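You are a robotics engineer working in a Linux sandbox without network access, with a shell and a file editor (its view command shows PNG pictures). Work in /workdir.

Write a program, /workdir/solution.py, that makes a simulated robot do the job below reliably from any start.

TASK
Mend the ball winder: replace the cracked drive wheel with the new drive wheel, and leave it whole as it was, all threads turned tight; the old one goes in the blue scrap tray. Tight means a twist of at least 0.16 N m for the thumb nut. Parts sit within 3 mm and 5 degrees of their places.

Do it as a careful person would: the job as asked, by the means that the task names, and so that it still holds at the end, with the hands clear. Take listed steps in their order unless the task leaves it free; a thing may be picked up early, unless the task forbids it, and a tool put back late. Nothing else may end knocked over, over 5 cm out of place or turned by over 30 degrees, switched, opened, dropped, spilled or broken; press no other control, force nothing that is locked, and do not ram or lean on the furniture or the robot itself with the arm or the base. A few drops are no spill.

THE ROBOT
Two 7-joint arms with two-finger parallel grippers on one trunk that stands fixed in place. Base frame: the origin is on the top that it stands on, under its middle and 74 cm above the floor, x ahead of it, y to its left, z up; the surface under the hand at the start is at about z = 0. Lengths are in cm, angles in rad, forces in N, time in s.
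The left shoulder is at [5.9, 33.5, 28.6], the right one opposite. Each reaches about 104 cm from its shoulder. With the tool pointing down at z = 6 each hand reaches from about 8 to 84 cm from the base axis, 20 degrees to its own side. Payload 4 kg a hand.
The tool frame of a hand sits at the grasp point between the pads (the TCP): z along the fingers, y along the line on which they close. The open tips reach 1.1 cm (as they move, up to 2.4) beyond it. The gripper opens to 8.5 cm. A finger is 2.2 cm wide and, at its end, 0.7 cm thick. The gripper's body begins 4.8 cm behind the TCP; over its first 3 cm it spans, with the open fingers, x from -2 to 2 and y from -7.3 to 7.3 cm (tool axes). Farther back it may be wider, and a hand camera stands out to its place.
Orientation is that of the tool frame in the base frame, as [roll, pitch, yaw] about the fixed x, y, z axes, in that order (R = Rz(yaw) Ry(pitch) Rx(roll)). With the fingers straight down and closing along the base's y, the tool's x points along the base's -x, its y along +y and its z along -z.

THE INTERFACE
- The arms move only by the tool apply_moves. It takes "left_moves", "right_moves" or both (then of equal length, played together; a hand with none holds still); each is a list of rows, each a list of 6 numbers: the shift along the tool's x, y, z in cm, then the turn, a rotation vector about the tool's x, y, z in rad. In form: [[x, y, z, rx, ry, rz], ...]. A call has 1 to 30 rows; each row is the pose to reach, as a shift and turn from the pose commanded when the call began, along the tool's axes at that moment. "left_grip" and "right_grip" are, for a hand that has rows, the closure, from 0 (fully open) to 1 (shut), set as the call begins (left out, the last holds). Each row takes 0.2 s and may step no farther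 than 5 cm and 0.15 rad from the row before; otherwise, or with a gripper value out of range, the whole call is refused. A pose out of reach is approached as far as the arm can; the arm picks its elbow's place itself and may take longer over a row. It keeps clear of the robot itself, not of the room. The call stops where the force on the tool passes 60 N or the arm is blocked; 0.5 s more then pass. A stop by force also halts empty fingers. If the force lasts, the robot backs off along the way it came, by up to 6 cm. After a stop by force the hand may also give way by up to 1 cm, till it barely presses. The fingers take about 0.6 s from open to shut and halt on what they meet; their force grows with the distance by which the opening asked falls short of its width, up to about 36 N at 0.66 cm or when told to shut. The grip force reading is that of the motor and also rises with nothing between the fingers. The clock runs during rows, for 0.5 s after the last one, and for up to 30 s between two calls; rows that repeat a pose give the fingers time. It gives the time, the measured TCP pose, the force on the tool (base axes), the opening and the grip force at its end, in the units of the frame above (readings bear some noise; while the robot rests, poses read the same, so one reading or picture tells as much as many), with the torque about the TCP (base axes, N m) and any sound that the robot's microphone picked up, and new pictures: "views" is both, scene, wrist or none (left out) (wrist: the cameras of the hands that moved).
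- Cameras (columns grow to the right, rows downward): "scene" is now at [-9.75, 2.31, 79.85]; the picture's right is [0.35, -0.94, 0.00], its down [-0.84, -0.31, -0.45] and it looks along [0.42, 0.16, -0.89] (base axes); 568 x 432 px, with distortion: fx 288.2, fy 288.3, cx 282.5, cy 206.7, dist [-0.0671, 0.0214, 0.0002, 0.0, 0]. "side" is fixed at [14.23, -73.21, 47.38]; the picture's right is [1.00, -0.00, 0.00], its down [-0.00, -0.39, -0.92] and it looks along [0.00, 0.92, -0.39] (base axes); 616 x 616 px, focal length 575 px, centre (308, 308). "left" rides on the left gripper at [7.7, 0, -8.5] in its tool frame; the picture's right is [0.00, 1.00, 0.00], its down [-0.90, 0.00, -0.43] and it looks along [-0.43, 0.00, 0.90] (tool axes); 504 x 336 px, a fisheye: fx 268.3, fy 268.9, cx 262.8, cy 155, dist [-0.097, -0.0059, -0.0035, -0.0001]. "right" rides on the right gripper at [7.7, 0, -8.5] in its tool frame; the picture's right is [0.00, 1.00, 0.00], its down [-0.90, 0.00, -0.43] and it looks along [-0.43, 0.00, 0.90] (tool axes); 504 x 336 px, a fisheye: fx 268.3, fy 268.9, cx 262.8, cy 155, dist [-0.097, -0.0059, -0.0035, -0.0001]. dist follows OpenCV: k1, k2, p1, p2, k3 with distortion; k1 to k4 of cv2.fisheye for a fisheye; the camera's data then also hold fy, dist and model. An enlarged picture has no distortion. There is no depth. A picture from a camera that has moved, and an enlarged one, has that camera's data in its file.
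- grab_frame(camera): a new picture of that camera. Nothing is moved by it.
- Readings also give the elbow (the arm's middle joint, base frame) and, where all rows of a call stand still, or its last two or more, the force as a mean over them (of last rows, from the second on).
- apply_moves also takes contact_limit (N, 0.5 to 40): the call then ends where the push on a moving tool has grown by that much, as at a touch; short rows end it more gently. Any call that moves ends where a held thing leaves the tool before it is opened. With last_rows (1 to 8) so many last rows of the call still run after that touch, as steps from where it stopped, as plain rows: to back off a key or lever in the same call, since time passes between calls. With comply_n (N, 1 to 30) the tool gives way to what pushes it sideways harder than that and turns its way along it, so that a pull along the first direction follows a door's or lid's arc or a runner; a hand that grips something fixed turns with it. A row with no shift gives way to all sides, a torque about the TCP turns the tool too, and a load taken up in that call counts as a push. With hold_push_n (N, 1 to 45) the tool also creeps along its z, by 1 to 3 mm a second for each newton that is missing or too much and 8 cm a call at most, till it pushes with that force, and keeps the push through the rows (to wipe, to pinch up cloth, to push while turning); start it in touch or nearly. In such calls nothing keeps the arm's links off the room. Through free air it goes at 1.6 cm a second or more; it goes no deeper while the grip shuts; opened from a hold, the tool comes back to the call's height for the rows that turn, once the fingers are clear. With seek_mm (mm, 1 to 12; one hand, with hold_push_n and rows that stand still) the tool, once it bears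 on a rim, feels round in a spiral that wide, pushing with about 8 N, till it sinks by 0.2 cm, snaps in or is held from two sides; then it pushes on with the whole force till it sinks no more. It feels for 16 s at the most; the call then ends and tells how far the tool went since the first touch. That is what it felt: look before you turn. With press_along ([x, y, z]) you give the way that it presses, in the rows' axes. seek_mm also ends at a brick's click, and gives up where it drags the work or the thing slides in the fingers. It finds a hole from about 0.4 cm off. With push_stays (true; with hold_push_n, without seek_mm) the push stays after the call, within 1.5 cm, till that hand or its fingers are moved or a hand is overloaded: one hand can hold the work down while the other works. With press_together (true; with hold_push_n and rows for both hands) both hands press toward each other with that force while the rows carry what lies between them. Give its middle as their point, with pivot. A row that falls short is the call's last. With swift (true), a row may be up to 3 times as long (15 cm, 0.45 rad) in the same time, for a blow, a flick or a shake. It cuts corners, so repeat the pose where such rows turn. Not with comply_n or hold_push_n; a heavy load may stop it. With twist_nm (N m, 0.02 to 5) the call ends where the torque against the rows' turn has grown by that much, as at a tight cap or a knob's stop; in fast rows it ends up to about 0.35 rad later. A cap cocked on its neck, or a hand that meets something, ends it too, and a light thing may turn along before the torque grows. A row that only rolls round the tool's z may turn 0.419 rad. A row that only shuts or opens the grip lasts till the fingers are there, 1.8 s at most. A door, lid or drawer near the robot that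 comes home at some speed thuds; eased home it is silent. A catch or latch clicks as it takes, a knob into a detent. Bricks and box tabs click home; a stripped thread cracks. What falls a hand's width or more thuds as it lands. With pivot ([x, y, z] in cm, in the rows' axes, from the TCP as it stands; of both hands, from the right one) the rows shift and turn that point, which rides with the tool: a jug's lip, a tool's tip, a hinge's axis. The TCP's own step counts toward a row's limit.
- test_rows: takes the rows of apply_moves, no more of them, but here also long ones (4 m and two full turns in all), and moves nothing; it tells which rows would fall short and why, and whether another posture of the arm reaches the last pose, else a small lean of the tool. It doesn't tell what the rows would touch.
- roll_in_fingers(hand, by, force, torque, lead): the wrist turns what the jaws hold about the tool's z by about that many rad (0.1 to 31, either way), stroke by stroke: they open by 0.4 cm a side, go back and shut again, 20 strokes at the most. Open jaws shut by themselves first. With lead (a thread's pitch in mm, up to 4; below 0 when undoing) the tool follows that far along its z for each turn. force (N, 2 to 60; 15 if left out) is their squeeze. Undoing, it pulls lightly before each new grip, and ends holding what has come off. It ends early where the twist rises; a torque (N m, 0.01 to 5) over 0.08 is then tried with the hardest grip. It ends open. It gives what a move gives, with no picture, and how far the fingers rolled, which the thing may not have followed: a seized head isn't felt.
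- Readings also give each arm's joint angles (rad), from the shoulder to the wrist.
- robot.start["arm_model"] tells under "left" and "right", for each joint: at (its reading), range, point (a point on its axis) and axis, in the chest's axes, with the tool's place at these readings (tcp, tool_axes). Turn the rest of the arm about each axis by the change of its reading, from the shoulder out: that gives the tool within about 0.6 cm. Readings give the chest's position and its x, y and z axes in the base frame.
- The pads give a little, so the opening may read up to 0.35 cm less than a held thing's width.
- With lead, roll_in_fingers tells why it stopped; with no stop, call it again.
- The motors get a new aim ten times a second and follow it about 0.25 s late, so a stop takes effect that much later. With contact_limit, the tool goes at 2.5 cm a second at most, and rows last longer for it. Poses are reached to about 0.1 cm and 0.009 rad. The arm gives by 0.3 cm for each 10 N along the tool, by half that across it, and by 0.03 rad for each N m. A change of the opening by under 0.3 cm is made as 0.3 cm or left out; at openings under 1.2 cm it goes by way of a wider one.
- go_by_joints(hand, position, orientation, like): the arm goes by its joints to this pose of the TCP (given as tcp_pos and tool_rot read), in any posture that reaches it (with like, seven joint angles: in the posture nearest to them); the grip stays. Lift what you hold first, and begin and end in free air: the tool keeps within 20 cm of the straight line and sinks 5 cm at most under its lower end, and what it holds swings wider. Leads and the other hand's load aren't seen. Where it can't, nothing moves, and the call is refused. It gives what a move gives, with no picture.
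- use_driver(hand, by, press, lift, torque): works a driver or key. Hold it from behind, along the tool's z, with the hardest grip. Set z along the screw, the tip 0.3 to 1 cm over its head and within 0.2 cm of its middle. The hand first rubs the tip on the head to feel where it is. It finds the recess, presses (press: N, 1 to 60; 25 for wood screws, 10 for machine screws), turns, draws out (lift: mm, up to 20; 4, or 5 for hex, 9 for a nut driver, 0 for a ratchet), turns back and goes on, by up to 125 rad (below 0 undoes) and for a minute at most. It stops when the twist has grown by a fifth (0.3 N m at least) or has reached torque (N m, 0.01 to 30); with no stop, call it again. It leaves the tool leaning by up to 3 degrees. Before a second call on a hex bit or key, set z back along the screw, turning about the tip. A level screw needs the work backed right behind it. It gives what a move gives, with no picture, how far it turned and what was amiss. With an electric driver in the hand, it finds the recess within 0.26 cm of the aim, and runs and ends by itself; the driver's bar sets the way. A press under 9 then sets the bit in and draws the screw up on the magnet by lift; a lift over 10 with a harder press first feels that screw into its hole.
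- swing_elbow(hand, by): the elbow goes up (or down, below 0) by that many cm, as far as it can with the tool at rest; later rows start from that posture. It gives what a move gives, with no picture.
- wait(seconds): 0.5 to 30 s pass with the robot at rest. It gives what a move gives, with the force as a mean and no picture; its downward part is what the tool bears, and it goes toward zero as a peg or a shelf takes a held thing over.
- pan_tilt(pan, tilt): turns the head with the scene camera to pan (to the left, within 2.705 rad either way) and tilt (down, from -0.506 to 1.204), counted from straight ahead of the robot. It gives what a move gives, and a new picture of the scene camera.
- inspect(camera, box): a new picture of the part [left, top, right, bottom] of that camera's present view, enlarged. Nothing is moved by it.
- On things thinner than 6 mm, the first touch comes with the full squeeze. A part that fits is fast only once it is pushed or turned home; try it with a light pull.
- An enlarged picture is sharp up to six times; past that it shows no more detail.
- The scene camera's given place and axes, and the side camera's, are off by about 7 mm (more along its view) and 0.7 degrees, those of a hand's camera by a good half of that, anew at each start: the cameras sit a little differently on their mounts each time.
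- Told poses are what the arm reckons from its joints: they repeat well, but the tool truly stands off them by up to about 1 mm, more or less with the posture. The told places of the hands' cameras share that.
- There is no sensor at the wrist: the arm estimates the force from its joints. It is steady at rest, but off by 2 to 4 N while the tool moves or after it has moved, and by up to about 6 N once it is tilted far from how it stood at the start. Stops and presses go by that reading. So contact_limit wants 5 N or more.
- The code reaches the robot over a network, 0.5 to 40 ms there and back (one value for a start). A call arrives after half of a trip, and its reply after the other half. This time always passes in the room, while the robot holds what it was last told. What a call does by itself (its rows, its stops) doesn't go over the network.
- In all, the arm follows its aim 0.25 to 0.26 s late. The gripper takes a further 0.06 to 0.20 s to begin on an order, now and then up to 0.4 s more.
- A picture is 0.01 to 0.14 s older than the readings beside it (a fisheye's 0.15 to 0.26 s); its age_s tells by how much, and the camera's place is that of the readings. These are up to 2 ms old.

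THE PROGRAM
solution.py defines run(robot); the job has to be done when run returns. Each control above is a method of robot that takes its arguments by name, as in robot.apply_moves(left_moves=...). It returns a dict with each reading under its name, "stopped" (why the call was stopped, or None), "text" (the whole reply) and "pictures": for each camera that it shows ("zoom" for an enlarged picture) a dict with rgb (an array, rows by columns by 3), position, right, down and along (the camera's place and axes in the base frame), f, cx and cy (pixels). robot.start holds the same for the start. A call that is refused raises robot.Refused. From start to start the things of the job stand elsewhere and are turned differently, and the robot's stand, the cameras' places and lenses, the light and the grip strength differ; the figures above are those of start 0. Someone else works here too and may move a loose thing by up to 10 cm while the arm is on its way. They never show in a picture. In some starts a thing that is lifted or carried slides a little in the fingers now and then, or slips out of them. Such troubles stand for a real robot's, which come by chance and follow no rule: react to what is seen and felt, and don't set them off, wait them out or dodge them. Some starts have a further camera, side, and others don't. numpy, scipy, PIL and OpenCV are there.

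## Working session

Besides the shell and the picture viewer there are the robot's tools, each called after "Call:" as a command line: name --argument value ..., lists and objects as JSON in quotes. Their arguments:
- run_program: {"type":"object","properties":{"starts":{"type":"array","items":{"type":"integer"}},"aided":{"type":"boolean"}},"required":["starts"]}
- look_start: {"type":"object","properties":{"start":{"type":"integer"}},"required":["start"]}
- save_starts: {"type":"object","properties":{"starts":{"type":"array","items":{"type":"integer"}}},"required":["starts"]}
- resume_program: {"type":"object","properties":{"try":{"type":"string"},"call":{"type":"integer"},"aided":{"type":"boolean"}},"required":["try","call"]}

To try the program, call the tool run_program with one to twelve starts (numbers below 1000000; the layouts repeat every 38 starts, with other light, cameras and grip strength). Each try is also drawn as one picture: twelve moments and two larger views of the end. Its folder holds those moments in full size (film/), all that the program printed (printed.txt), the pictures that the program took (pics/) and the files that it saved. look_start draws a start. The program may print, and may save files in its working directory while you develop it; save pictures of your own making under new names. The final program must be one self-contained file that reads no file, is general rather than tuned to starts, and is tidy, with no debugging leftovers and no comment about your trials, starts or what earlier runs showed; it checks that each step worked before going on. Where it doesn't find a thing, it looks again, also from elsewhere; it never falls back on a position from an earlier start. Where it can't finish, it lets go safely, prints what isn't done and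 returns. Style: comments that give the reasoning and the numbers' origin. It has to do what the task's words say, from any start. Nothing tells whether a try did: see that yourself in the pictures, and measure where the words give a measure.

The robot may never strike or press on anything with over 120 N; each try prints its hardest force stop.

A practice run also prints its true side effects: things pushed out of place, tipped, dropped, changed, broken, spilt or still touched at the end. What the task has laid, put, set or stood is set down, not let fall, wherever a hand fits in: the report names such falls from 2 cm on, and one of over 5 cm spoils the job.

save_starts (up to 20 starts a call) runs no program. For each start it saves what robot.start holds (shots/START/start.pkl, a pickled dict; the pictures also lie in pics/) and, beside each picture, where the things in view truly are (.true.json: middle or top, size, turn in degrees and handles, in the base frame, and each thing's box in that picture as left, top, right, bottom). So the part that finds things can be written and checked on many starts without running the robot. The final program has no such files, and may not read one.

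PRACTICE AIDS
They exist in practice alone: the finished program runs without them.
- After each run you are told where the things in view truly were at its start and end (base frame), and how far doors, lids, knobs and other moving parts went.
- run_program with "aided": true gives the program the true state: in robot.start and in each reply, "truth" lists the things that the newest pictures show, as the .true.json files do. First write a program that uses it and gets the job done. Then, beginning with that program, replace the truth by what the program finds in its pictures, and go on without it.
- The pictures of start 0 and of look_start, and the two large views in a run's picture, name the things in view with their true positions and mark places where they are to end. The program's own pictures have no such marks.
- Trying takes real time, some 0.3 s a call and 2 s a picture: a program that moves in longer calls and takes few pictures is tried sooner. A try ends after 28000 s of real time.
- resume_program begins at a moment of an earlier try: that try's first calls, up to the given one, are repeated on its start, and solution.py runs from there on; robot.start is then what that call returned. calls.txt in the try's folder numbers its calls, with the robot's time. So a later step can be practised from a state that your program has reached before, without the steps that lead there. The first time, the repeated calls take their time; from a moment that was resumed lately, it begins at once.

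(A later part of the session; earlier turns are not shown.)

```bash
cd /workdir && cat src/a_vision.py src/b_things.py
```

```text
import cv2
import numpy as np
from scipy.spatial.transform import Rotation


# -------------------------------------------------------------------------------------------------
# Poses: 4 x 4 matrices, lengths in cm
# -------------------------------------------------------------------------------------------------

inverse = np.linalg.inv


def wrap(angle, period=2 * np.pi):
    return (angle + period / 2) % period - period / 2


def pose_of(place=(0, 0, 0), turn=(0, 0, 0)):
    """The pose with this origin and this rotation vector."""
    pose = np.eye(4)
    pose[:3, :3] = cv2.Rodrigues(np.array(turn, float))[0]
    pose[:3, 3] = place
    return pose


def upright(x=0.0, y=0.0, z=0.0, yaw=0.0):
    return pose_of((x, y, z), (0, 0, yaw))


def moved(pose, points):
    """Points in one pose, or in each of a stack of poses."""
    points = np.asarray(points, float) @ np.swapaxes(pose[..., :3, :3], -1, -2)
    return points + (pose[:3, 3] if pose.ndim == 2 else pose[:, None, :3, 3])


def raised(pose, height):
    return upright(z=height) @ pose


def yaw_of(pose):
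    """The bearing of the x axis, taken from the y axis: that one stays level when a hand leans."""
    return np.arctan2(-pose[..., 0, 1], pose[..., 1, 1]) + np.pi * (pose[..., 2, 2] < 0)


def tilt_of(pose):
    return np.arccos(np.clip(pose[2, 2], -1, 1))


def turn_of(pose):
    return Rotation.from_matrix(pose[:3, :3]).as_rotvec()


def apart(a, b):
    """The level distance between two poses."""
    return np.linalg.norm(a[..., :2, 3] - b[..., :2, 3], axis=-1)


# -------------------------------------------------------------------------------------------------
# Shapes: the edges and colours that a camera can see, and the convex prisms that fill them
# -------------------------------------------------------------------------------------------------

def circle(radius, x=0.0, y=0.0, corners=24):
    angle = np.arange(corners) * 2 * np.pi / corners
    return np.c_[x + radius * np.cos(angle), y + radius * np.sin(angle)]


def box(x0, x1, y0, y1, rounding=0.0):
    """A rectangle's outline, anticlockwise."""
    if not rounding:
        return np.array([[x1, y1], [x0, y1], [x0, y0], [x1, y0]], float)
    middles = box(x0 + rounding, x1 - rounding, y0 + rounding, y1 - rounding)
    arcs = [np.linspace(i, i + 1, 7) * np.pi / 2 for i in range(4)]
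    return np.vstack([middle + rounding * np.c_[np.cos(arc), np.sin(arc)] for middle, arc in zip(middles, arcs)])


def square(half, rounding=0.0):
    return box(-half, half, -half, half, rounding)


def rim(outline, z, count):
    """`count` points with their tangents, evenly spread along an outline at height z."""
    side = np.roll(outline, -1, axis=0) - outline
    length = np.linalg.norm(side, axis=1)
    end = np.cumsum(length)
    at = (np.arange(count) + 0.5) * end[-1] / count
    i = np.searchsorted(end, at)
    tangent = side[i] / length[i, None]
    point = outline[i] + tangent * (at - end[i] + length[i])[:, None]
    return np.c_[point, np.full(count, z), tangent, np.zeros(count)]


def ring(radius, z, count, x=0.0):
    return rim(circle(radius, x, corners=2 * count + 1), z, count)


def line(start, end, count):
    run = np.subtract(end, start)
    share = (np.arange(count)[:, None] + 0.5) / count
    return np.c_[start + share * run, np.tile(run / np.linalg.norm(run), (count, 1))]


class Shape:
    def __init__(self, name="", rims=(), prisms=(), marks=()):
        self.name = name
        self.edges = np.vstack([np.zeros((0, 6)), *rims])
        self.prisms = prisms  # each (outline, foot, top)
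        self.marks = marks    # each (colour, level rim on which that colour shows)
        self.corners = []     # of each prism
        self.faces = []       # of each prism: the outward normals and their distances
        for outline, foot, top in prisms:
            self.corners.append(np.vstack([np.c_[outline, np.full(len(outline), z)] for z in (foot, top)]))
            side = np.roll(outline, -1, axis=0) - outline
            normal = np.c_[side[:, 1], -side[:, 0]] / np.linalg.norm(side, axis=1)[:, None]
            self.faces.append((np.r_[np.c_[normal, np.zeros(len(normal))], [[0, 0, 1], [0, 0, -1]]],
                               np.r_[(normal * outline).sum(axis=1), top, -foot]))

    def hides(self, pose, points, eye):
        """Which points this shape covers as seen from `eye`. A ray has to run 1.2 mm through a
        prism, so that the shape's own edges, which rays only graze, stay visible."""
        back = inverse(pose)
        start = moved(back, points)
        ray = moved(back, eye) - start
        hidden = np.zeros(len(start), bool)
        for normal, distance in self.faces:
            rate = ray @ normal.T
            rate[np.abs(rate) < 1e-9] = 1e-9
            meets = (distance - start @ normal.T) / rate
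            enters = np.where(rate < 0, meets, 0).max(axis=1)
            leaves = np.where(rate > 0, meets, 1).min(axis=1)
            hidden |= (leaves - enters) * np.linalg.norm(ray, axis=1) > 0.12
        return hidden


# -------------------------------------------------------------------------------------------------
# Pictures: finding a shape by its colours, then fitting it to the edges
# -------------------------------------------------------------------------------------------------

FAINT_EDGE = 1.0  # Lab units per pixel: about three times the cameras' grain
CLEAR_FIT = 0.5   # the share of a shape's edge points that have to lie on edges for it to count as seen


def project(lens, pose, points):
    """Pixels of points for a pinhole, radial or fisheye lens; NaN where they lie out of its view."""
    local = (np.asarray(points, float) - pose[:3, 3]) @ pose[:3, :3]
    x, y, z = local[..., 0], local[..., 1], local[..., 2]
    off = np.hypot(x, y) + 1e-12
    angle = np.arctan2(off, z)
    k = lens.get("dist")
    if lens.get("model") == "fisheye":
        radius = angle * (1 + angle ** 2 * (k[0] + angle ** 2 * (k[1] + angle ** 2 * (k[2] + angle ** 2 * k[3]))))
        radius = np.where(angle < 1.05, radius, np.nan)  # the image circle ends near 60 degrees
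    else:
        radius = np.where(angle < 1.2, np.tan(angle), np.nan)
        if k is not None:
            radius = radius * (1 + radius ** 2 * (k[0] + radius ** 2 * (k[1] + radius ** 2 * k[4])))
    return np.stack([lens["f"] * x / off * radius + lens["cx"] - 0.5,
                     lens.get("fy", lens["f"]) * y / off * radius + lens["cy"] - 0.5], axis=-1)


def colours_of(rgb):
    """How far each pixel is of each colour, from 0 to 1. The logarithms of red and of blue over
    green hardly change with the light. They are: mat (-0.3, -0.05), red base (0.8, -0.1), old
    wheel and brass (0.15, -0.6), tray (-0.5, 0.5); glare takes each part of the way to (0, 0)."""
    smooth = cv2.GaussianBlur(rgb.astype(np.float32), (0, 0), 0.7) + 8  # the offset keeps black neutral
    red, blue = np.log(smooth[..., 0] / smooth[..., 1]), np.log(smooth[..., 2] / smooth[..., 1])

    def ramp(value, none, full):
        return np.clip((value - none) / (full - none), 0, 1)

    mat = ramp(red, -0.08, -0.16) * ramp(np.abs(blue + 0.04), 0.22, 0.14)
    light = smooth[..., 1] / (np.median(smooth[..., 1][mat > 0.5]) if (mat > 0.5).any() else 160)
    dark = ramp(light, 0.75, 0.4)
    mat = mat * ramp(light, 0.25, 0.35)
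    yellow = ramp(blue, -0.18, -0.35)
    return {"mat": mat, "solid": 1 - mat, "dark": dark, "yellow": yellow, "blue": ramp(blue, 0.25, 0.4),
            "red": ramp(red, 0.05, 0.25) * (1 - yellow),
            "grey": ramp(np.abs(red), 0.2, 0.1) * (1 - yellow),
            "white": ramp(np.abs(red), 0.2, 0.1) * (1 - yellow) * ramp(light, 0.5, 0.8)}


def camera_pose(data):
    pose = pose_of(data["position"])
    pose[:3, :3] = Rotation.from_matrix(np.array([data["right"], data["down"], data["along"]], float).T).as_matrix()
    return pose


class Picture:
    def __init__(self, data, pose=None, blinds=()):
        self.data = data
        self.pose = camera_pose(data) if pose is None else pose
        self.blinds = list(blinds)  # (shape, pose) of what stood before the lens, such as fingers
        self.colours = colours_of(data["rgb"])
        lab = cv2.cvtColor(data["rgb"].astype(np.float32) / 255, cv2.COLOR_RGB2Lab)
        self.lab = cv2.GaussianBlur(lab, (0, 0), 0.8)
        down, right = np.gradient(self.lab, axis=(0, 1))
        tensor = cv2.GaussianBlur(np.dstack([(down ** 2 - right ** 2).sum(axis=2), -2 * (down * right).sum(axis=2),
                                             (down ** 2 + right ** 2).sum(axis=2)]), (0, 0), 1.0)
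        self.grain = tensor[..., :2] / (tensor[..., 2:] + (2 * FAINT_EDGE) ** 2)  # the edges' direction, doubled

    def project(self, points):
        return project(self.data, self.pose, points)

    def shows(self, pixels):
        height, width = self.lab.shape[:2]
        u, v = pixels[..., 0], pixels[..., 1]
        return (u >= 2) & (v >= 2) & (u <= width - 3) & (v <= height - 3)

    def sees(self, points, others=()):
        seen = self.shows(self.project(points))
        for shape, pose in [*self.blinds, *others]:
            seen[seen] = ~shape.hides(pose, points[seen], self.pose[:3, 3])
        return seen

    @staticmethod
    def sample(image, pixels):
        """An image's values at an array of pixels of any shape."""
        flat = np.nan_to_num(pixels.reshape(-1, 2), nan=-1e4).astype(np.float32)
        grid = np.resize(flat, (len(flat) // 1024 + 1, 1024, 2))  # remap wants sides under 32768
        values = cv2.remap(image, grid, None, cv2.INTER_LINEAR, borderMode=cv2.BORDER_REPLICATE)
        return values.reshape(-1, *image.shape[2:])[:len(flat)].reshape(pixels.shape[:-1] + image.shape[2:])

    @staticmethod
    def verdict(right, seen):
        """A mark's score from the shares of it that have the right colour and that are in sight.
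        What is hidden counts little; a mark wholly hidden scores 0.3."""
        unseen = 0.15 * (1 - seen)
        return np.maximum((right + 0.3 * unseen) / (seen + unseen), 0.03)

    def spot(self, marks, near, radius, yaws, count=3):
        """The upright poses within `radius` of `near` at which the marks' colours show best, each
        with a score up to 1. Each mark is matched in a top view rectified at its own height; the
        score is their geometric mean, so that every one of them has to show."""
        size = max(np.linalg.norm(points[:, :2], axis=1).max() for _, points in marks)
        cell = 0.5 if size > 4 else 0.2
        half, span = int(size / cell) + 1, int((radius + size) / cell) + 1
        grid = np.moveaxis(np.mgrid[-span:span + 1, -span:span + 1], 0, -1) * cell
        score = np.ones((len(yaws), *grid.shape[:2]), np.float32)
        for colour, points in marks:
            plane = np.dstack([grid + near[:2, 3], np.full(grid.shape[:2], near[2, 3] + points[0, 2])])
            seen = self.sees(plane.reshape(-1, 3)).reshape(grid.shape[:2])
            view = np.dstack([seen * self.sample(self.colours[colour], self.project(plane)), seen]).astype(np.float32)
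            for layer, yaw in zip(score, yaws):
                stencil = np.zeros((2 * half + 1, 2 * half + 1))
                cells = np.round(moved(upright(yaw=yaw), points[:, :3])[:, :2] / cell).astype(int) + half
                np.add.at(stencil, tuple(cells.T), 1 / len(points))
                shown = cv2.filter2D(view, -1, stencil)
                layer *= self.verdict(shown[..., 0], shown[..., 1]) ** (1 / len(marks))
        score[:, np.linalg.norm(grid, axis=2) > radius] = 0
        found = []
        for _ in range(count):
            k, i, j = np.unravel_index(score.argmax(), score.shape)
            found.append((float(score[k, i, j]), upright(*(grid[i, j] + near[:2, 3]), near[2, 3], yaws[k])))
            score[:, np.linalg.norm(grid - grid[i, j], axis=2) < size / 3] = 0
        return found

    def colour_score(self, marks, pose):
        """The score that `spot` gives, for one pose."""
        shares = []
        for colour, points in marks:
            points = moved(pose, points[:, :3])
            seen = self.sees(points)
            shares.append(self.verdict(np.mean(seen * self.sample(self.colours[colour], self.project(points))), seen.mean()))
        return np.prod(shares) ** (1 / len(marks))

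    def along(self, points, tangents):
        """Where a model's edge points fall in the picture, and the edge's direction there."""
        pixel = self.project(points)
        run = self.project(points + 0.01 * tangents) - pixel
        return pixel, run / np.maximum(np.linalg.norm(run, axis=-1, keepdims=True), 1e-9)

    def colouring(self, part, poses):
        """For each of many poses, how far a part's own colours show."""
        pixels = [(colour, self.project(moved(poses, points[::3, :3]))) for colour, points in part.core]
        return np.prod([np.where(self.shows(at), self.sample(self.colours[colour], at), 0.5).mean(axis=1)
                        for colour, at in pixels], axis=0) ** (1 / len(pixels))

    def likeness(self, part, poses):
        """The same with its edges. One that runs across counts against it, so that clutter cancels."""
        pixel, run = self.along(moved(poses, part.edges[::3, :3]), part.edges[::3, 3:] @ np.swapaxes(poses[:, :3, :3], 1, 2))
        doubled = np.dstack([run[..., 0] ** 2 - run[..., 1] ** 2, 2 * run[..., 0] * run[..., 1]])
        agreement = np.where(self.shows(pixel), (self.sample(self.grain, pixel) * doubled).sum(axis=2), 0)
        around = self.project(moved(poses, [(0, 0, 0.7)]) + ring(part.radius + 1.3, 0, 12)[:, :3])
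        apart = 1 - self.sample(self.colours[part.core[0][0]], around).mean(axis=1)  # its colour ends with it
        return agreement.mean(axis=1) + 0.4 * self.colouring(part, poses) + 0.4 * apart

    def edge_score(self, shape, pose, shifts):
        """For each shift of a shape, how much of it lies on edges of the right direction."""
        points = moved(pose, shape.edges[:, :3])
        normal = self.along(points, shape.edges[:, 3:] @ pose[:3, :3].T)[1] * [-1, 1]
        slopes = np.dstack(np.gradient(cv2.GaussianBlur(self.lab[..., 0], (0, 0), 1.5)))  # down, then right
        slope = np.abs((self.sample(slopes, self.project(points + shifts[:, None])) * normal).sum(axis=2))
        return np.nan_to_num(slope / (slope + FAINT_EDGE)).mean(axis=1)

    def edges_near(self, points, tangents, reach):
        """The best colour edge within `reach` cm across each of a model's edge points: its pixel,
        its normal in cm per pixel, and a trust from 0 to 1."""
        pixel, run = self.along(points, tangents)
        normal = run[:, ::-1] * [1, -1]
        scale = self.data["f"] / np.linalg.norm(points - self.pose[:3, 3], axis=1, keepdims=True)
        half = max(3, int(np.ceil(reach * np.median(scale))))
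        step = np.arange(-half - 2, half + 3)
        track = pixel[:, None] + step[:, None] * normal[:, None]
        profile = np.mean([self.sample(self.lab, track + aside * run[:, None]) for aside in (-1.5, 0, 1.5)], axis=0)
        slope = np.linalg.norm(profile[:, 2:] - profile[:, :-2], axis=2) / 2
        before, here, after, step = slope[:, :-2], slope[:, 1:-1], slope[:, 2:], step[2:-2]
        trust = np.where((here >= before) & (here > after), here ** 2 / (here ** 2 + FAINT_EDGE ** 2), 0)
        best = np.arange(len(points)), np.argmax(trust * np.exp(-(step / half) ** 2), axis=1)
        a, b, c = before[best], here[best], after[best]
        offset = step[best[1]] + np.clip(0.5 * (a - c) / np.minimum(a - 2 * b + c, -1e-6), -0.5, 0.5)
        return pixel + offset[:, None] * normal, normal / scale, trust[best]


def fit(views, pose, spread, reach=0.5, others=()):
    """Moves a rigid group of shapes from `pose` onto the edges in one or more pictures.

    views: each (picture, [(shape, its pose in the group)]). spread: how far off the pose may be,
    along and about its own axes. Gives the pose, and the share of the visible edge points that
    lie on a clear edge. The search narrows from `reach` to 0.8 mm."""
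    spread = np.maximum(spread, 1e-5)
    change, share = np.zeros(6), 0.0

    def at(change):
        return pose @ pose_of(change[:3], change[3:])

    def misses(change):
        return np.concatenate([((picture.project(moved(at(change), points)) - pixel) * normal).sum(axis=1)
                               for picture, points, pixel, normal, _ in matches])

    for width in np.geomspace(reach, 0.08, 5):
        now, matches = at(change), []
        for picture, group in views:
            points = np.vstack([moved(local, shape.edges[:, :3]) for shape, local in group])
            tangents = np.vstack([shape.edges[:, 3:] @ (now @ local)[:3, :3].T for shape, local in group])
            seen = picture.sees(moved(now, points), [*((shape, now @ local) for shape, local in group), *others])
            if seen.sum() < 12:
                return pose, 0.0
            matches.append((picture, points[seen], *picture.edges_near(moved(now, points[seen]), tangents[seen], width)))
        trust = np.concatenate([match[-1] for match in matches])
        for _ in range(3):
            miss = misses(change)
            rate = np.array([misses(change + 1e-4 * axis) - miss for axis in np.eye(6)]).T / 1e-4
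            if not np.isfinite(rate).all():
                return pose, 0.0
            weight = trust ** 2 / (1 + (3 * miss / width) ** 2) / 0.07 ** 2  # Cauchy; 0.7 mm a point
            change = change - np.linalg.solve((rate.T * weight) @ rate + np.diag(spread ** -2.0),
                                              (rate.T * weight) @ miss + change * spread ** -2.0)
        share = np.mean(trust * (np.abs(misses(change)) < 0.05))
    return at(change), float(share)


def sweep(pictures, part, poses, count):
    """Of many poses in which a part may lie, those that suit all the pictures best. Each of them is
    then shaken about and the best variant kept, less and less widely, which also finds a tilt."""
    def merit(poses):
        return np.mean([picture.likeness(part, poses) for picture in pictures], axis=0)

    poses = np.vstack([batch[np.min([picture.colouring(part, batch) for picture in pictures], axis=0) > 0.2]
                       for batch in np.array_split(poses, len(poses) // 20000 + 1)])
    if not len(poses):
        return []
    score = np.concatenate([merit(batch) for batch in np.array_split(poses, len(poses) // 5000 + 1)])
    chance, found = np.random.default_rng(0), []
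    while len(found) < count and score.max() > 0:
        pose = poses[score.argmax()]
        close = np.linalg.norm(poses[:, :3, 3] - pose[:3, 3], axis=1) < max(part.radius / 2, 2)
        score[close] -= np.where(poses[close, :3, 2] @ pose[:3, 2] > 0.7, 1, 0.08)  # other turns stay in the running
        for width in np.geomspace(1, 0.15, 8):
            variants = np.tile(np.eye(4), (200, 1, 1))
            variants[1:, :3, 3] = chance.normal(0, width * (0.1 + part.radius / 15), (199, 3))
            variants[1:, :3, :3] = Rotation.from_rotvec(chance.normal(0, width * 0.12, (199, 3))).as_matrix()
            pose = (pose @ variants)[merit(pose @ variants).argmax()]
        found.append(pose)
    return found


# -------------------------------------------------------------------------------------------------
# The things of the job. Sizes are in cm, measured in close-ups. A part's frame lies at the foot
# of its bore; the winder's lies on the table under the axle, with x away from the spindle.
# -------------------------------------------------------------------------------------------------

class Part(Shape):
    def __init__(self, name, seat, width, hold, period, core, **looks):
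        super().__init__(name, **looks)
        self.seat = seat      # the height of its foot on the assembled winder
        self.width = width    # between the pads
        self.hold = hold      # the fingertips' height over its foot: just clear of what lies under it
        self.period = period  # the turn after which it looks the same; 0 if it is round
        self.core = core      # marks inside it, which show their colour from any side
        self.radius = max(np.linalg.norm(outline, axis=1).max() for outline, _, _ in self.prisms)

    def lowest(self, pose):
        return moved(pose, np.vstack(self.corners))[:, 2].min()


AXLE_TOP = 8.19
PLATE = box(-17.07, 5.46, -5.18, 5.18, 3.0)
SPINDLE = [(circle(1.5, -6.22), 0, 4.03), (circle(3.2, -11.3), 0, 7.0), (circle(2.9, -12.0), 0, 13.8)]  # with its idler
WINDER = Shape(
    "ball winder",
    rims=[rim(PLATE, 1.55, 160), ring(1.52, 4.03, 40, x=-6.22), ring(1.29, 2.8, 40), ring(0.3, AXLE_TOP, 16)],
    prisms=[(PLATE, 0.3, 1.55), (circle(1.29), 0, 2.8), (circle(0.4), 0, AXLE_TOP), *SPINDLE],
    marks=[("red", rim(box(-16.2, -4.5, -4.2, 4.2), 1.5, 60)), ("solid", rim(box(-16, 4.4, -4.2, 4.2, 2), 1.5, 80)),
           ("mat", rim(box(-18.5, 7, -6.7, 6.7, 4), 0, 90))])
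UPRIGHTS = Shape(prisms=[*SPINDLE, (box(-18.5, -14, -5.5, 0), 0, 9.5)])  # what a hand at the axle may hit; last: yarn guide

TRAY_FLOOR = 0.4
TRAY = Shape(
    "scrap tray",
    rims=[rim(square(6.63, 1.3), 2.0, 120), rim(square(6.4, 1.0), 2.0, 60)],
    prisms=[(square(6.7), 0, TRAY_FLOOR), (box(6.4, 6.7, -6, 6), 0, 2.0), (box(-6.7, -6.4, -6, 6), 0, 2.0),
            (box(-6, 6, 6.4, 6.7), 0, 2.0), (box(-6, 6, -6.7, -6.4), 0, 2.0)],
    marks=[("blue", rim(square(5.6), 1.5, 60)), ("blue", rim(square(3.5), 0.4, 40)), ("mat", rim(square(8.2), 0, 80))])

HUB = Shape(rims=[rim(square(0.9), 2.8, 48), rim(square(0.9), 1.4, 48)], prisms=[(square(0.9), 1.4, 2.8)])


def wheel(name, marks):
    return Part(name, seat=2.8, width=1.8, hold=1.55, period=np.pi / 2, marks=marks, core=marks[:-1],
                rims=[ring(4.02, 1.4, 90), ring(4.5, 0.2, 60), ring(0.47, 2.8, 24)],
                prisms=[(circle(4.44, corners=40), 0, 1.4), *HUB.prisms])


OLD_WHEEL = wheel("cracked wheel", [("yellow", ring(3.3, 1.4, 40)), ("yellow", ring(2.3, 1.4, 30)),
                                    ("mat", ring(6.0, 0, 50))])
NEW_WHEEL = wheel("new wheel", [("white", ring(3.3, 1.4, 40)), ("white", ring(2.0, 1.4, 30)),
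                                ("dark", ring(4.3, 1.2, 50)), ("mat", ring(6.0, 0, 50))])

CRANK_ARM = np.vstack([circle(1.19, 5.8)[np.arange(-5, 6)], [[1.95, 1.6]],
                       box(-1.6, 1.95, -1.6, 1.6, 0.4)[7:21], [[1.95, -1.6]]])
CRANK = Part("crank", seat=4.2, width=3.2, hold=0.2, period=2 * np.pi,
             rims=[rim(CRANK_ARM, 1.4, 90), rim(CRANK_ARM, 0, 60), rim(square(0.97), 1.4, 32), ring(0.88, 4.5, 30, x=5.79)],
             prisms=[(CRANK_ARM, 0, 1.4), (circle(0.98, 5.79), 1.4, 4.2), (circle(0.6, 5.79), 4.2, 4.8)],
             marks=[("dark", rim(box(-1.3, 4.5, -1.2, 1.2), 1.4, 40)), ("solid", rim(box(-1.3, 6.3, -0.9, 0.9), 1.4, 40)),
                    ("yellow", ring(0.5, 4.6, 12, x=5.79)), ("mat", rim(box(-3, 8.4, -3, 3, 2), 0, 60))],
             core=[("dark", rim(box(-1.2, 5, -0.9, 0.9), 0.7, 36)), ("solid", rim(box(-1.2, 6.2, -0.9, 0.9), 0.7, 36)),
                   ("yellow", line((5.79, 0, 2.2), (5.79, 0, 4.6), 15))])
HANDLE = Shape(prisms=CRANK.prisms[1:])
COLLAR = Part("collar", seat=5.6, width=2.6, hold=0.15, period=0,
              rims=[ring(1.3, 0.9, 48), ring(1.3, 0, 36), ring(0.444, 0.9, 24)], prisms=[(circle(1.3), 0, 0.9)],
              marks=[("grey", ring(1.05, 0.9, 24)), ("solid", ring(0.75, 0.9, 24)), ("mat", ring(2.3, 0, 36))],
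              core=[("grey", ring(0.9, 0.5, 36))])
NUT = Part("thumb nut", seat=6.5, width=2.9, hold=0.2, period=0,
           rims=[ring(1.41, 1.4, 48), ring(1.47, 0.5, 36), ring(0.416, 1.4, 24), ring(0.78, 0, 20), ring(0.416, 0, 24)],
           prisms=[(circle(1.4), 0.5, 1.4), (circle(0.78), 0, 0.5)],
           marks=[("yellow", ring(1.25, 1.1, 24)), ("solid", ring(0.8, 1.4, 24)), ("mat", ring(2.6, 0, 36))],
           core=[("yellow", ring(1.0, 0.95, 36))])
PITCH = 0.125       # of the axle's thread
THREAD_START = 7.3  # the height of the nut's foot where the thread takes it; above, it slides

# The robot's own fixed parts: the foot, bar and pole of the head's mast, and the arms' pedestals
TRUNK = Shape(prisms=[(circle(4.7), 0, 12.0), (box(-10, 6.3, -2.5, 2.5), 0, 12.0), (box(-10, 0.8, -2, 2), 0, 80.0),
                      (circle(5.0, 6, 33), 0, 35.0), (circle(5.0, 6, -33), 0, 35.0)])
```

```bash
cd /workdir && cat src/c_room.py src/d_hand.py
```

```text
# -------------------------------------------------------------------------------------------------
# The room: how high things may stand at each place, and how near a hand comes to them
# -------------------------------------------------------------------------------------------------

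class Room:
    """Without depth, free space is known only from rays that end on the mat: nothing stands in
    their way. Places that no such ray has crossed count as high as the leaflet, the tallest thing."""
    CELL = 0.5
    CORNER = np.array([-25.0, -95.0])
    SIZE = (200, 380)
    TALLEST = 27.0

    def __init__(self):
        self.cells = np.moveaxis(np.indices(self.SIZE), 0, -1) * self.CELL + self.CORNER
        self.height = np.full(self.SIZE, self.TALLEST, np.float32)

    def carve(self, picture):
        mat = cv2.medianBlur((picture.colours["mat"] > 0.5).astype(np.uint8), 5)  # drops the printed grid
        coarse = self.cells[::2, ::2]
        for z in np.arange(0, self.TALLEST, 2.0):
            pixels = picture.project(np.dstack([coarse, np.full(coarse.shape[:2], z)]))
            free = (picture.shows(pixels) & (picture.sample(mat, pixels) > 0)).repeat(2, 0).repeat(2, 1)
            self.height[free] = np.minimum(self.height[free], z)

    def footprint(self, corners):
        cells = np.round((corners[:, :2] - self.CORNER)[:, ::-1] / self.CELL * 8).astype(np.int32)
        return cv2.fillConvexPoly(np.zeros(self.SIZE, np.uint8), cv2.convexHull(cells), 1, shift=3)

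    def explain(self, shape, pose):
        """Takes a recognised thing off the carved map, with 3 cm for the head camera's error:
        from now on its own model stands for it."""
        for corners in shape.corners:
            self.height[cv2.dilate(self.footprint(moved(pose, corners)), np.ones((13, 13), np.uint8)) > 0] = 0

    def mat_ends(self, outward):
        """How far the mat reaches to one side, at the distance at which a hand waits."""
        free = (self.height == 0) & (np.abs(self.cells[..., 0] - 25) < 12)
        return np.percentile(outward * self.cells[free][:, 1], 99) if free.any() else 0.0

    def tops(self, things):
        """How high these things and the robot's trunk stand on each cell."""
        height = np.zeros(self.SIZE, np.float32)
        for shape, pose in [(TRUNK, np.eye(4)), *things]:
            for corners in shape.corners:
                corners = moved(pose, corners)
                height = np.maximum(height, self.footprint(corners) * np.float32(corners[:, 2].max()))
        return height

    def under(self, tops, points):
        cell = np.clip((points[..., :2] - self.CORNER) / self.CELL + 0.5, 0, np.array(self.SIZE) - 1).astype(int)
        return tops[cell[..., 0], cell[..., 1]]

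    def rest_on(self, tops, part, turn, places):
        """A part's poses in one turn at each of these places, lying on whatever is there. What bears
        less than a fifth of it, such as the axle, is no support."""
        body = moved(turn, np.vstack([points[::3, :3] for _, points in part.core]))
        ground = np.percentile(self.under(tops, places[:, None] + body[:, :2]), 80, axis=1)
        poses = np.tile(turn, (len(places), 1, 1))
        poses[:, :3, 3] = np.c_[places, ground - part.lowest(turn)]
        return poses

    def settle(self, tops, part, pose):
        """On level ground a part lies flat on one of its faces. Gives that pose, or None where this
        one is far from it or the ground is uneven."""
        ground = self.under(tops, moved(pose, np.vstack(part.corners)))
        extra = wrap(tilt_of(pose), np.pi / 2)
        if np.ptp(ground) > 0.1 or abs(extra) * part.radius > 0.6:
            return None
        axis = np.cross(pose[:3, 2], (0, 0, 1))
        middle = pose_of(moved(pose, (0, 0, 0.7)))
        pose = middle @ pose_of(turn=extra * axis / (np.linalg.norm(axis) + 1e-9)) @ inverse(middle) @ pose
        return raised(pose, ground[0] - part.lowest(pose))

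    def space(self, things, floor=0.0):
        """The free space between the carved map, grown by 1 cm for its error, and these things;
        what is no higher than `floor` is left out."""
        height = np.maximum(cv2.dilate(self.height, np.ones((5, 5), np.uint8)), self.tops(things))
        return Space(np.where(height > floor, height, 0))


class Space:
    """For each half centimetre of height, the level distance to the nearest thing that is higher."""

    def __init__(self, height):
        layers = [cv2.distanceTransform((height <= z).astype(np.uint8), cv2.DIST_L2, 5)
                  for z in np.arange(0, 40, Room.CELL)]
        self.distance = np.minimum(np.array(layers), 1000) * Room.CELL - Room.CELL / 2

    def clearance(self, poses, balls):
        """For each pose, the least level gap beside these balls (x, y, z, radius), which ride with
        it. What stays 1 cm under a ball is passed over."""
        middle = np.einsum("pij,bj->pbi", poses[:, :3, :3], balls[:, :3]) + poses[:, None, :3, 3]
        cell = np.dstack([middle[..., 2] - balls[:, 3] - 1.0, middle[..., :2] - Room.CORNER + Room.CELL / 2])
        cell = np.clip(cell / Room.CELL, 0, np.array(self.distance.shape) - 1).astype(int)
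        return (self.distance[tuple(np.moveaxis(cell, -1, 0))] - balls[:, 3]).min(axis=1)


# -------------------------------------------------------------------------------------------------
# The robot: its cameras and its hands
# -------------------------------------------------------------------------------------------------

class Trouble(Exception):
    """A step went wrong in a way that another attempt may mend."""


class Impasse(Exception):
    """The job can't go on."""


class Link:
    """Calls the robot and keeps its latest readings."""

    def __init__(self, robot):
        self.robot, self.reading = robot, robot.start
        self.deadline = robot.start["time"] + 2400  # several times what the job takes

    def __call__(self, control, **arguments):
        if self.reading["time"] > self.deadline:
            self.deadline += 120  # time to let go
            raise Impasse("it has taken too long")
        try:
            reply = getattr(self.robot, control)(**arguments)
        except self.robot.Refused as refusal:
            raise Trouble(f"{control} was refused: {refusal}") from refusal
        if "left_tcp_pos" in reply:
            self.reading = reply
        return reply


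class Camera:
    """The head's camera; a hand is one, too."""

    def __init__(self, link, name):
        self.link, self.name = link, name
        self.lens = link.reading["pictures"][name]

    def eye(self):
        return camera_pose(self.lens)

    def picture(self, data):
        return Picture(data)

    def overview(self):
        self.lens = self.link("grab_frame", camera=self.name)["pictures"][self.name]
        return self.picture(self.lens)

    def close_up(self, middle, radius):
        """An enlarged picture of a ball around `middle`, or None if that lies out of view."""
        eye, (rows, columns) = self.eye(), self.lens["rgb"].shape[:2]
        pixel = project(self.lens, eye, middle)
        if not (0 < pixel[0] < columns and 0 < pixel[1] < rows):
            return None
        half = np.clip(self.lens["f"] * radius / np.linalg.norm(middle - eye[:3, 3]), 42, rows / 2)
        pixel = np.clip(pixel, half, np.array([columns, rows]) - half)
        corners = [int(value) for value in (*(pixel - half), *(pixel + half))]
        return self.picture(self.link("inspect", camera=self.name, box=corners)["pictures"]["zoom"])


def tool_pose(place, heading, lean=0.0):
    """Fingers down with the camera toward `heading`, then leaning about the line on which they close."""
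    return upright(*place, heading) @ pose_of(turn=(np.pi, 0, 0)) @ pose_of(turn=(0, lean, 0))


def fingertip(gap):
    """How far the tips stand beyond the TCP. They swing on 5.7 cm links: 1.1 cm open, 2.4 cm shut."""
    return 1.08 + np.sqrt(5.715 ** 2 - (gap / 2 - 0.49) ** 2) - 4.304


def pads(gap):
    """The edges of the finger pads that the hand's camera sees, in the tool frame: black rubber
    on grey metal, measured in close-ups. They end 0.3 cm short of where the tips touch."""
    tip, rims = fingertip(gap) - 0.305, []
    root, near, far = tip - 3.4, 1.066, -0.97
    for side in (1, -1):
        face, seam, back = side * (gap / 2 + np.array([-0.032, 0.162, 0.667]))
        rims += [line((near, face, tip), (near, back, tip), 16), line((near, seam, root), (near, back, root), 12),
                 line((near, face, tip), (far, face, tip), 10), line((far, face, tip), (far, face, tip - 2.5), 8),
                 line((near, back, tip), (near, back, root), 12), line((near, seam, tip), (near, seam, root), 8)]
    return Shape(rims=rims)


def fingers(gap):
    """What the gripper hides from its own camera: the pads, their links and the palm."""
    tip, inner = fingertip(gap) - 0.305, gap / 2
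    blocks = [(inner - 0.07, inner + 0.8, 1.13, tip + 0.07), (inner + 0.3, inner + 1.5, 1.0, tip - 0.9),
              (inner + 0.3, inner + 4.5, 1.5, tip - 3.2)]
    prisms = [(box(-half, half, *sorted((side * a, side * b))), -8, end) for a, b, half, end in blocks for side in (1, -1)]
    return Shape(prisms=[*prisms, (box(-2, 2, -7.3, 7.3), -8, -4.8)])


FREE_TO_SLIDE = [0.5, 0.03, 0.5, 0.01, 0.2, 0.03]  # a part can slide along the pads and swing between them


class Hand(Camera):
    WRIST = 30.95         # from the TCP back to the wrist's centre
    REACH = (25.5, 72.0)  # shoulder to wrist: the elbow's range gives 24.4 to 73.5
    TWIST = 2.75          # the last joint ends at 3.05 rad, where the camera faces the shoulder

    def __init__(self, link, name):
        super().__init__(link, name)
        self.outward = 1 if name == "left" else -1
        self.shoulder = np.array([6.0, 33.0 * self.outward, 28.6])
        self.mount = inverse(self.pose) @ camera_pose(self.lens)
        self.load = None  # the part in the fingers
        self.hold = None  # its pose in the tool frame
        self.width = 0.0  # its width between the pads
        self.first_seen = None  # that pose as a picture showed it at the grasp
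        self.waiting = False

    def read(self, name):
        return self.link.reading[f"{self.name}_{name}"]

    @property
    def pose(self):
        return pose_of(self.read("tcp_pos"), Rotation.from_euler("xyz", self.read("tool_rot")).as_rotvec())

    @property
    def held(self):
        return self.pose @ self.hold

    @property
    def gap(self):
        return self.read("finger_gap")

    @property
    def holds(self):
        return self.gap > self.width - 0.6

    def carry(self, load, hold=None, width=0.0):
        """Notes what the fingers hold. The hold of what they let go stays known."""
        self.load, self.width, self.hold = load, width, self.hold if hold is None else hold

    # Seeing

    def eye(self):
        return self.pose @ self.mount

    def picture(self, data):
        load = [(self.load, self.pose @ self.hold)] if self.load else []
        return Picture(data, self.eye(), [(fingers(self.gap), self.pose), *load])

    def calibrate(self):
        """The camera's told place is off by several millimetres, far more than the parts' play on
        the axle. Its own pads, seen at two openings, show where it really sits."""
        views = []
        for gap in (5.5, 1.8):
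            self.set_gap(gap)
            picture = self.close_up(moved(self.pose, (0.5, 0, 0.3)), gap / 2 + 1.9)
            picture.blinds = []
            views.append((picture, [(pads(self.gap), inverse(self.mount))]))
        eye = self.eye()
        shifts = np.mgrid[-1.5:1.51:0.1, -1.5:1.51:0.1, -3:3.01:0.3].reshape(3, -1).T  # four times the likely error
        score = sum(picture.edge_score(group[0][0], self.pose, shifts @ eye[:3, :3].T) for picture, group in views)
        seen, share = fit(views, eye @ pose_of(shifts[score.argmax()]), [0.3] * 3 + [0.006] * 3, 0.15)
        if share > 0.7:
            self.mount = self.mount @ inverse(seen) @ eye
        return share > 0.7

    def view_of_load(self):
        picture = self.close_up(moved(self.held, (0, 0, 1)), min(self.load.radius, 4.5) + 1.5)
        picture.blinds.pop()
        return picture

    def fit_load(self, picture, hold, spread, reach):
        """The hold that a picture shows. `spread` is along and about the level axes of the hand."""
        frame = upright(*(self.pose @ hold)[:3, 3], yaw_of(self.pose))
        local = inverse(frame) @ self.pose @ hold
        seen, share = fit([(picture, [(self.load, local)])], frame, spread, reach)
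        return inverse(self.pose) @ seen @ local, share

    def note_hold(self):
        """Just after a grasp the part still stands upright at a known height, so a picture tells
        exactly where it sits. A free fit of it is kept for comparison."""
        picture = self.view_of_load()
        before = self.hold
        self.hold, share = self.fit_load(picture, self.hold, [0.1, 0.02, 0.005, 0.002, 0.002, 0.01], 0.2)
        self.first_seen, s2 = self.fit_load(picture, self.hold, FREE_TO_SLIDE, 0.2)
        say('NOTE', self.load.name, D(before, self.hold), round(share, 2), D(self.hold, self.first_seen), round(s2, 2))

    def check_hold(self):
        """Has the part slid in the fingers? One view shows depth poorly, but with the same error
        each time, so the change since the grasp is what counts."""
        picture = self.view_of_load()
        seen, share = max((self.fit_load(picture, self.first_seen, FREE_TO_SLIDE, reach) for reach in (0.2, 0.8)),
                          key=lambda result: result[1])
        change = inverse(self.first_seen) @ seen
        say('HOLD', self.load.name, D(self.first_seen, seen), round(share, 2), 'exp', P(self.held), true_of(self.load))
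        if share < CLEAR_FIT:
            raise Trouble(f"the {self.load.name} sits askew in the fingers")
        if np.linalg.norm(change[:3, 3]) > 0.15 or tilt_of(change) > 0.03:
            self.hold, self.first_seen = self.hold @ change, seen
            return False
        return True

    # What the arm can do

    def wrist(self, poses):
        return poses[..., :3, 3] - self.WRIST * poses[..., :3, 2]

    def bearing(self, poses):
        wrist = self.wrist(poses) - self.shoulder
        return np.arctan2(wrist[..., 1], wrist[..., 0]), np.linalg.norm(wrist, axis=-1)

    def twist(self, pose):
        """The camera's heading, counted from the way that the arm points."""
        return wrap(yaw_of(pose) - self.bearing(pose)[0])

    def winding(self):
        """The present twist, with any whole turn that the last joint has made on top."""
        joint = -self.outward * self.read("joint angles")[6]
        return joint + wrap(self.twist(self.pose) - joint)

    def slack(self, poses):
        reach = self.bearing(poses)[1]
        return np.minimum(reach - self.REACH[0], self.REACH[1] - reach)

    def strain(self, poses, space, balls, least_gap=0.5):
        """How ill each of these poses suits the arm, with the way up from it: 0 if it suits well,
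        infinite if it is out of reach, beyond the wrist's stop or too near something."""
        slack = np.minimum(self.slack(poses), self.slack(raised(poses, 8)))
        twist, clearance = np.abs(self.twist(poses)), space.clearance(poses, balls)
        cost = (np.maximum(12 - slack, 0) / 8) ** 2 + 2 * np.maximum(twist - 2, 0)
        cost += np.maximum(2 - clearance, 0) + 6 * np.maximum(0.5 - clearance, 0)
        neighbour = np.linalg.norm((self.wrist(poses) - self.shoulder * [1, -1, 1])[:, :2], axis=1)
        cost += np.maximum(18 - neighbour, 0)  # at about 14 cm from the other shoulder the arms meet
        return np.where((slack > 0) & (twist < self.TWIST) & (clearance > least_gap), cost, np.inf)

    def balls(self, gap, load=None, hold=None):
        """The hand as balls (x, y, z, radius) in the tool frame, with a part in it."""
        balls = [(7.7, 0, -9.3, 2.4), (4.5, 0, -10, 2.4), (-5.2, 0, -8, 2.6), (0, 0, -7, 2.3), (0, 0, -12, 4.5),
                 (0, 0, -20, 7), (0, 0, -30, 7)]  # the camera and its bracket, a box opposite, the body
        for side in (1, -1):
            balls += [(0, side * (gap / 2 + 0.4), fingertip(gap) - 1.2, 1.2), (0, side * (gap / 2 + 1.8), -2.5, 1.6),
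                      (0, side * 5.3, -6.5, 2.3), (0, side * 2.7, -6.8, 2.3)]
        for outline, foot, _ in load.prisms if load else ():
            middle = (outline.max(axis=0) + outline.min(axis=0)) / 2
            radius = np.linalg.norm(outline - middle, axis=1).max()
            balls.append((*moved(hold, (*middle, foot + radius)), radius))
        return np.array(balls)

    def path(self, start, goal, twist, step=4.0, bulge=0.0):
        """Poses from `start`, where the wrist is wound by `twist`, to `goal`, within the limits of
        a row. The wrist turns the way that keeps it off its stop; `bulge` bows the line sideways."""
        turn = self.twist(goal) - twist + wrap(self.bearing(goal)[0] - self.bearing(start)[0])
        leans = [turn_of(inverse(tool_pose((0, 0, 0), yaw_of(pose))) @ pose) for pose in (start, goal)]
        run = goal[:3, 3] - start[:3, 3]
        aside = bulge * np.array([-run[1], run[0], 0]) / max(np.linalg.norm(run[:2]), 1e-6)
        count = int(max(np.hypot(np.linalg.norm(run), 4 * bulge) / step,
                        np.hypot(turn, np.linalg.norm(leans[1] - leans[0])) / 0.135)) + 1
        return np.array([tool_pose(start[:3, 3] + share * run + 4 * share * (1 - share) * aside, yaw_of(start) + share * turn)
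                         @ pose_of(turn=leans[0] + share * (leans[1] - leans[0]))
                         for share in np.arange(1, count + 1) / count])

    def route(self, start, goal, twist, space, balls, step):
        """The lowest free way up, across and down, or None. Low, so that a part that slips out has
        not far to fall; bowed where the straight line meets something or leaves the arm's reach."""
        options = [(height + 0.4 * abs(bulge), height, bulge) for bulge in (0, 4, -4, 8, -8, 14, -14)
                   for height in np.arange(min(start[2, 3], goal[2, 3]), 42, 2.0)]
        for margin in (2.0, 0.5):
            for _, height, bulge in sorted(options):
                up, over = (raised(pose, max(height - pose[2, 3], 0)) for pose in (start, goal))
                across = self.path(up, over, twist, step, bulge)
                if self.slack(across).min() > min(self.slack(up), 0) - 0.3 and space.clearance(across, balls).min() > margin:
                    legs = [self.path(start, up, self.twist(start), step), [up]] if height > start[2, 3] + 0.1 else []
                    legs += [across]
                    if height > goal[2, 3] + 0.1:
                        legs += [[over], self.path(over, goal, self.twist(goal), step)]  # repeated, or corners are cut
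                    return np.vstack(legs)
        return None

    def rows(self, start, poses):
        rows, last = [], np.zeros(3)
        for step in inverse(start) @ poses:
            turn = turn_of(step)
            beyond = turn * (1 - 2 * np.pi / max(np.linalg.norm(turn), 1e-9))  # the same turn, the long way round
            last = min(turn, beyond, key=lambda option: np.linalg.norm(option - last))
            rows.append([float(value) for value in (*step[:3, 3], *last)])
        return {f"{self.name}_moves": rows}

    def can_follow(self, *legs):
        """Asks the robot; a call takes 30 rows, so long legs are thinned out."""
        count = 30 if len(legs) == 1 else 14
        poses = np.vstack([np.array(leg)[np.unique(np.linspace(len(leg) - 1, 0, count).astype(int))] for leg in legs])
        return "short" not in self.link("test_rows", **self.rows(self.pose, poses))["text"]

    # Moving

    def move(self, rows, gap=None, **options):
        """One call of apply_moves. Tells whether it ran to its end."""
        if gap is not None:
            options[f"{self.name}_grip"] = float(np.clip(1 - gap / 8.5, 0, 1))
        self.waiting = False
        reply = self.link("apply_moves", **rows, **options)
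        if not self.holds:
            raise Trouble(f"the {self.load.name} has slipped out of the fingers")
        return not reply["stopped"]

    def follow(self, poses, gap=None):
        start = self.pose
        for piece in np.array_split(poses, (len(poses) + 21) // 22):
            if not self.move(self.rows(start, piece), gap) or np.linalg.norm(self.pose[:3, 3] - piece[-1][:3, 3]) > 1:
                raise Trouble(f"the {self.name} hand was stopped on its way")
            start = piece[-1]

    def go(self, goal, step=2.0):
        """A short straight move, corrected till the tool stands within 0.3 mm."""
        for _ in range(3):
            self.follow(self.path(self.pose, goal, self.winding(), step))
            if np.linalg.norm(self.pose[:3, 3] - goal[:3, 3]) < 0.03:
                break

    def rise(self, height, step=1.0, **options):
        """Straight up, or down below 0. Tells whether it went all the way."""
        count = int(min(abs(height) / step + 1, 30))
        poses = np.array([raised(self.pose, height * (i + 1) / count) for i in range(count)])
        return self.move(self.rows(self.pose, poses), **options)

    def roll(self, by, sink=0.0, step=0.41, **options):
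        """Turns about the tool's z, clockwise from above, while it advances by `sink`."""
        count = int(abs(by) / step) + 1
        rows = [[0, 0, float(sink * (i + 1) / count), 0, 0, float(by * (i + 1) / count)] for i in range(count)]
        return self.move({f"{self.name}_moves": rows}, **options)

    def set_gap(self, gap):
        self.roll(0, gap=gap)

    def rest(self):
        """Lets the arm come to rest: a picture is up to 0.26 s old, and forces are steady only then."""
        self.link("wait", seconds=0.5)
```

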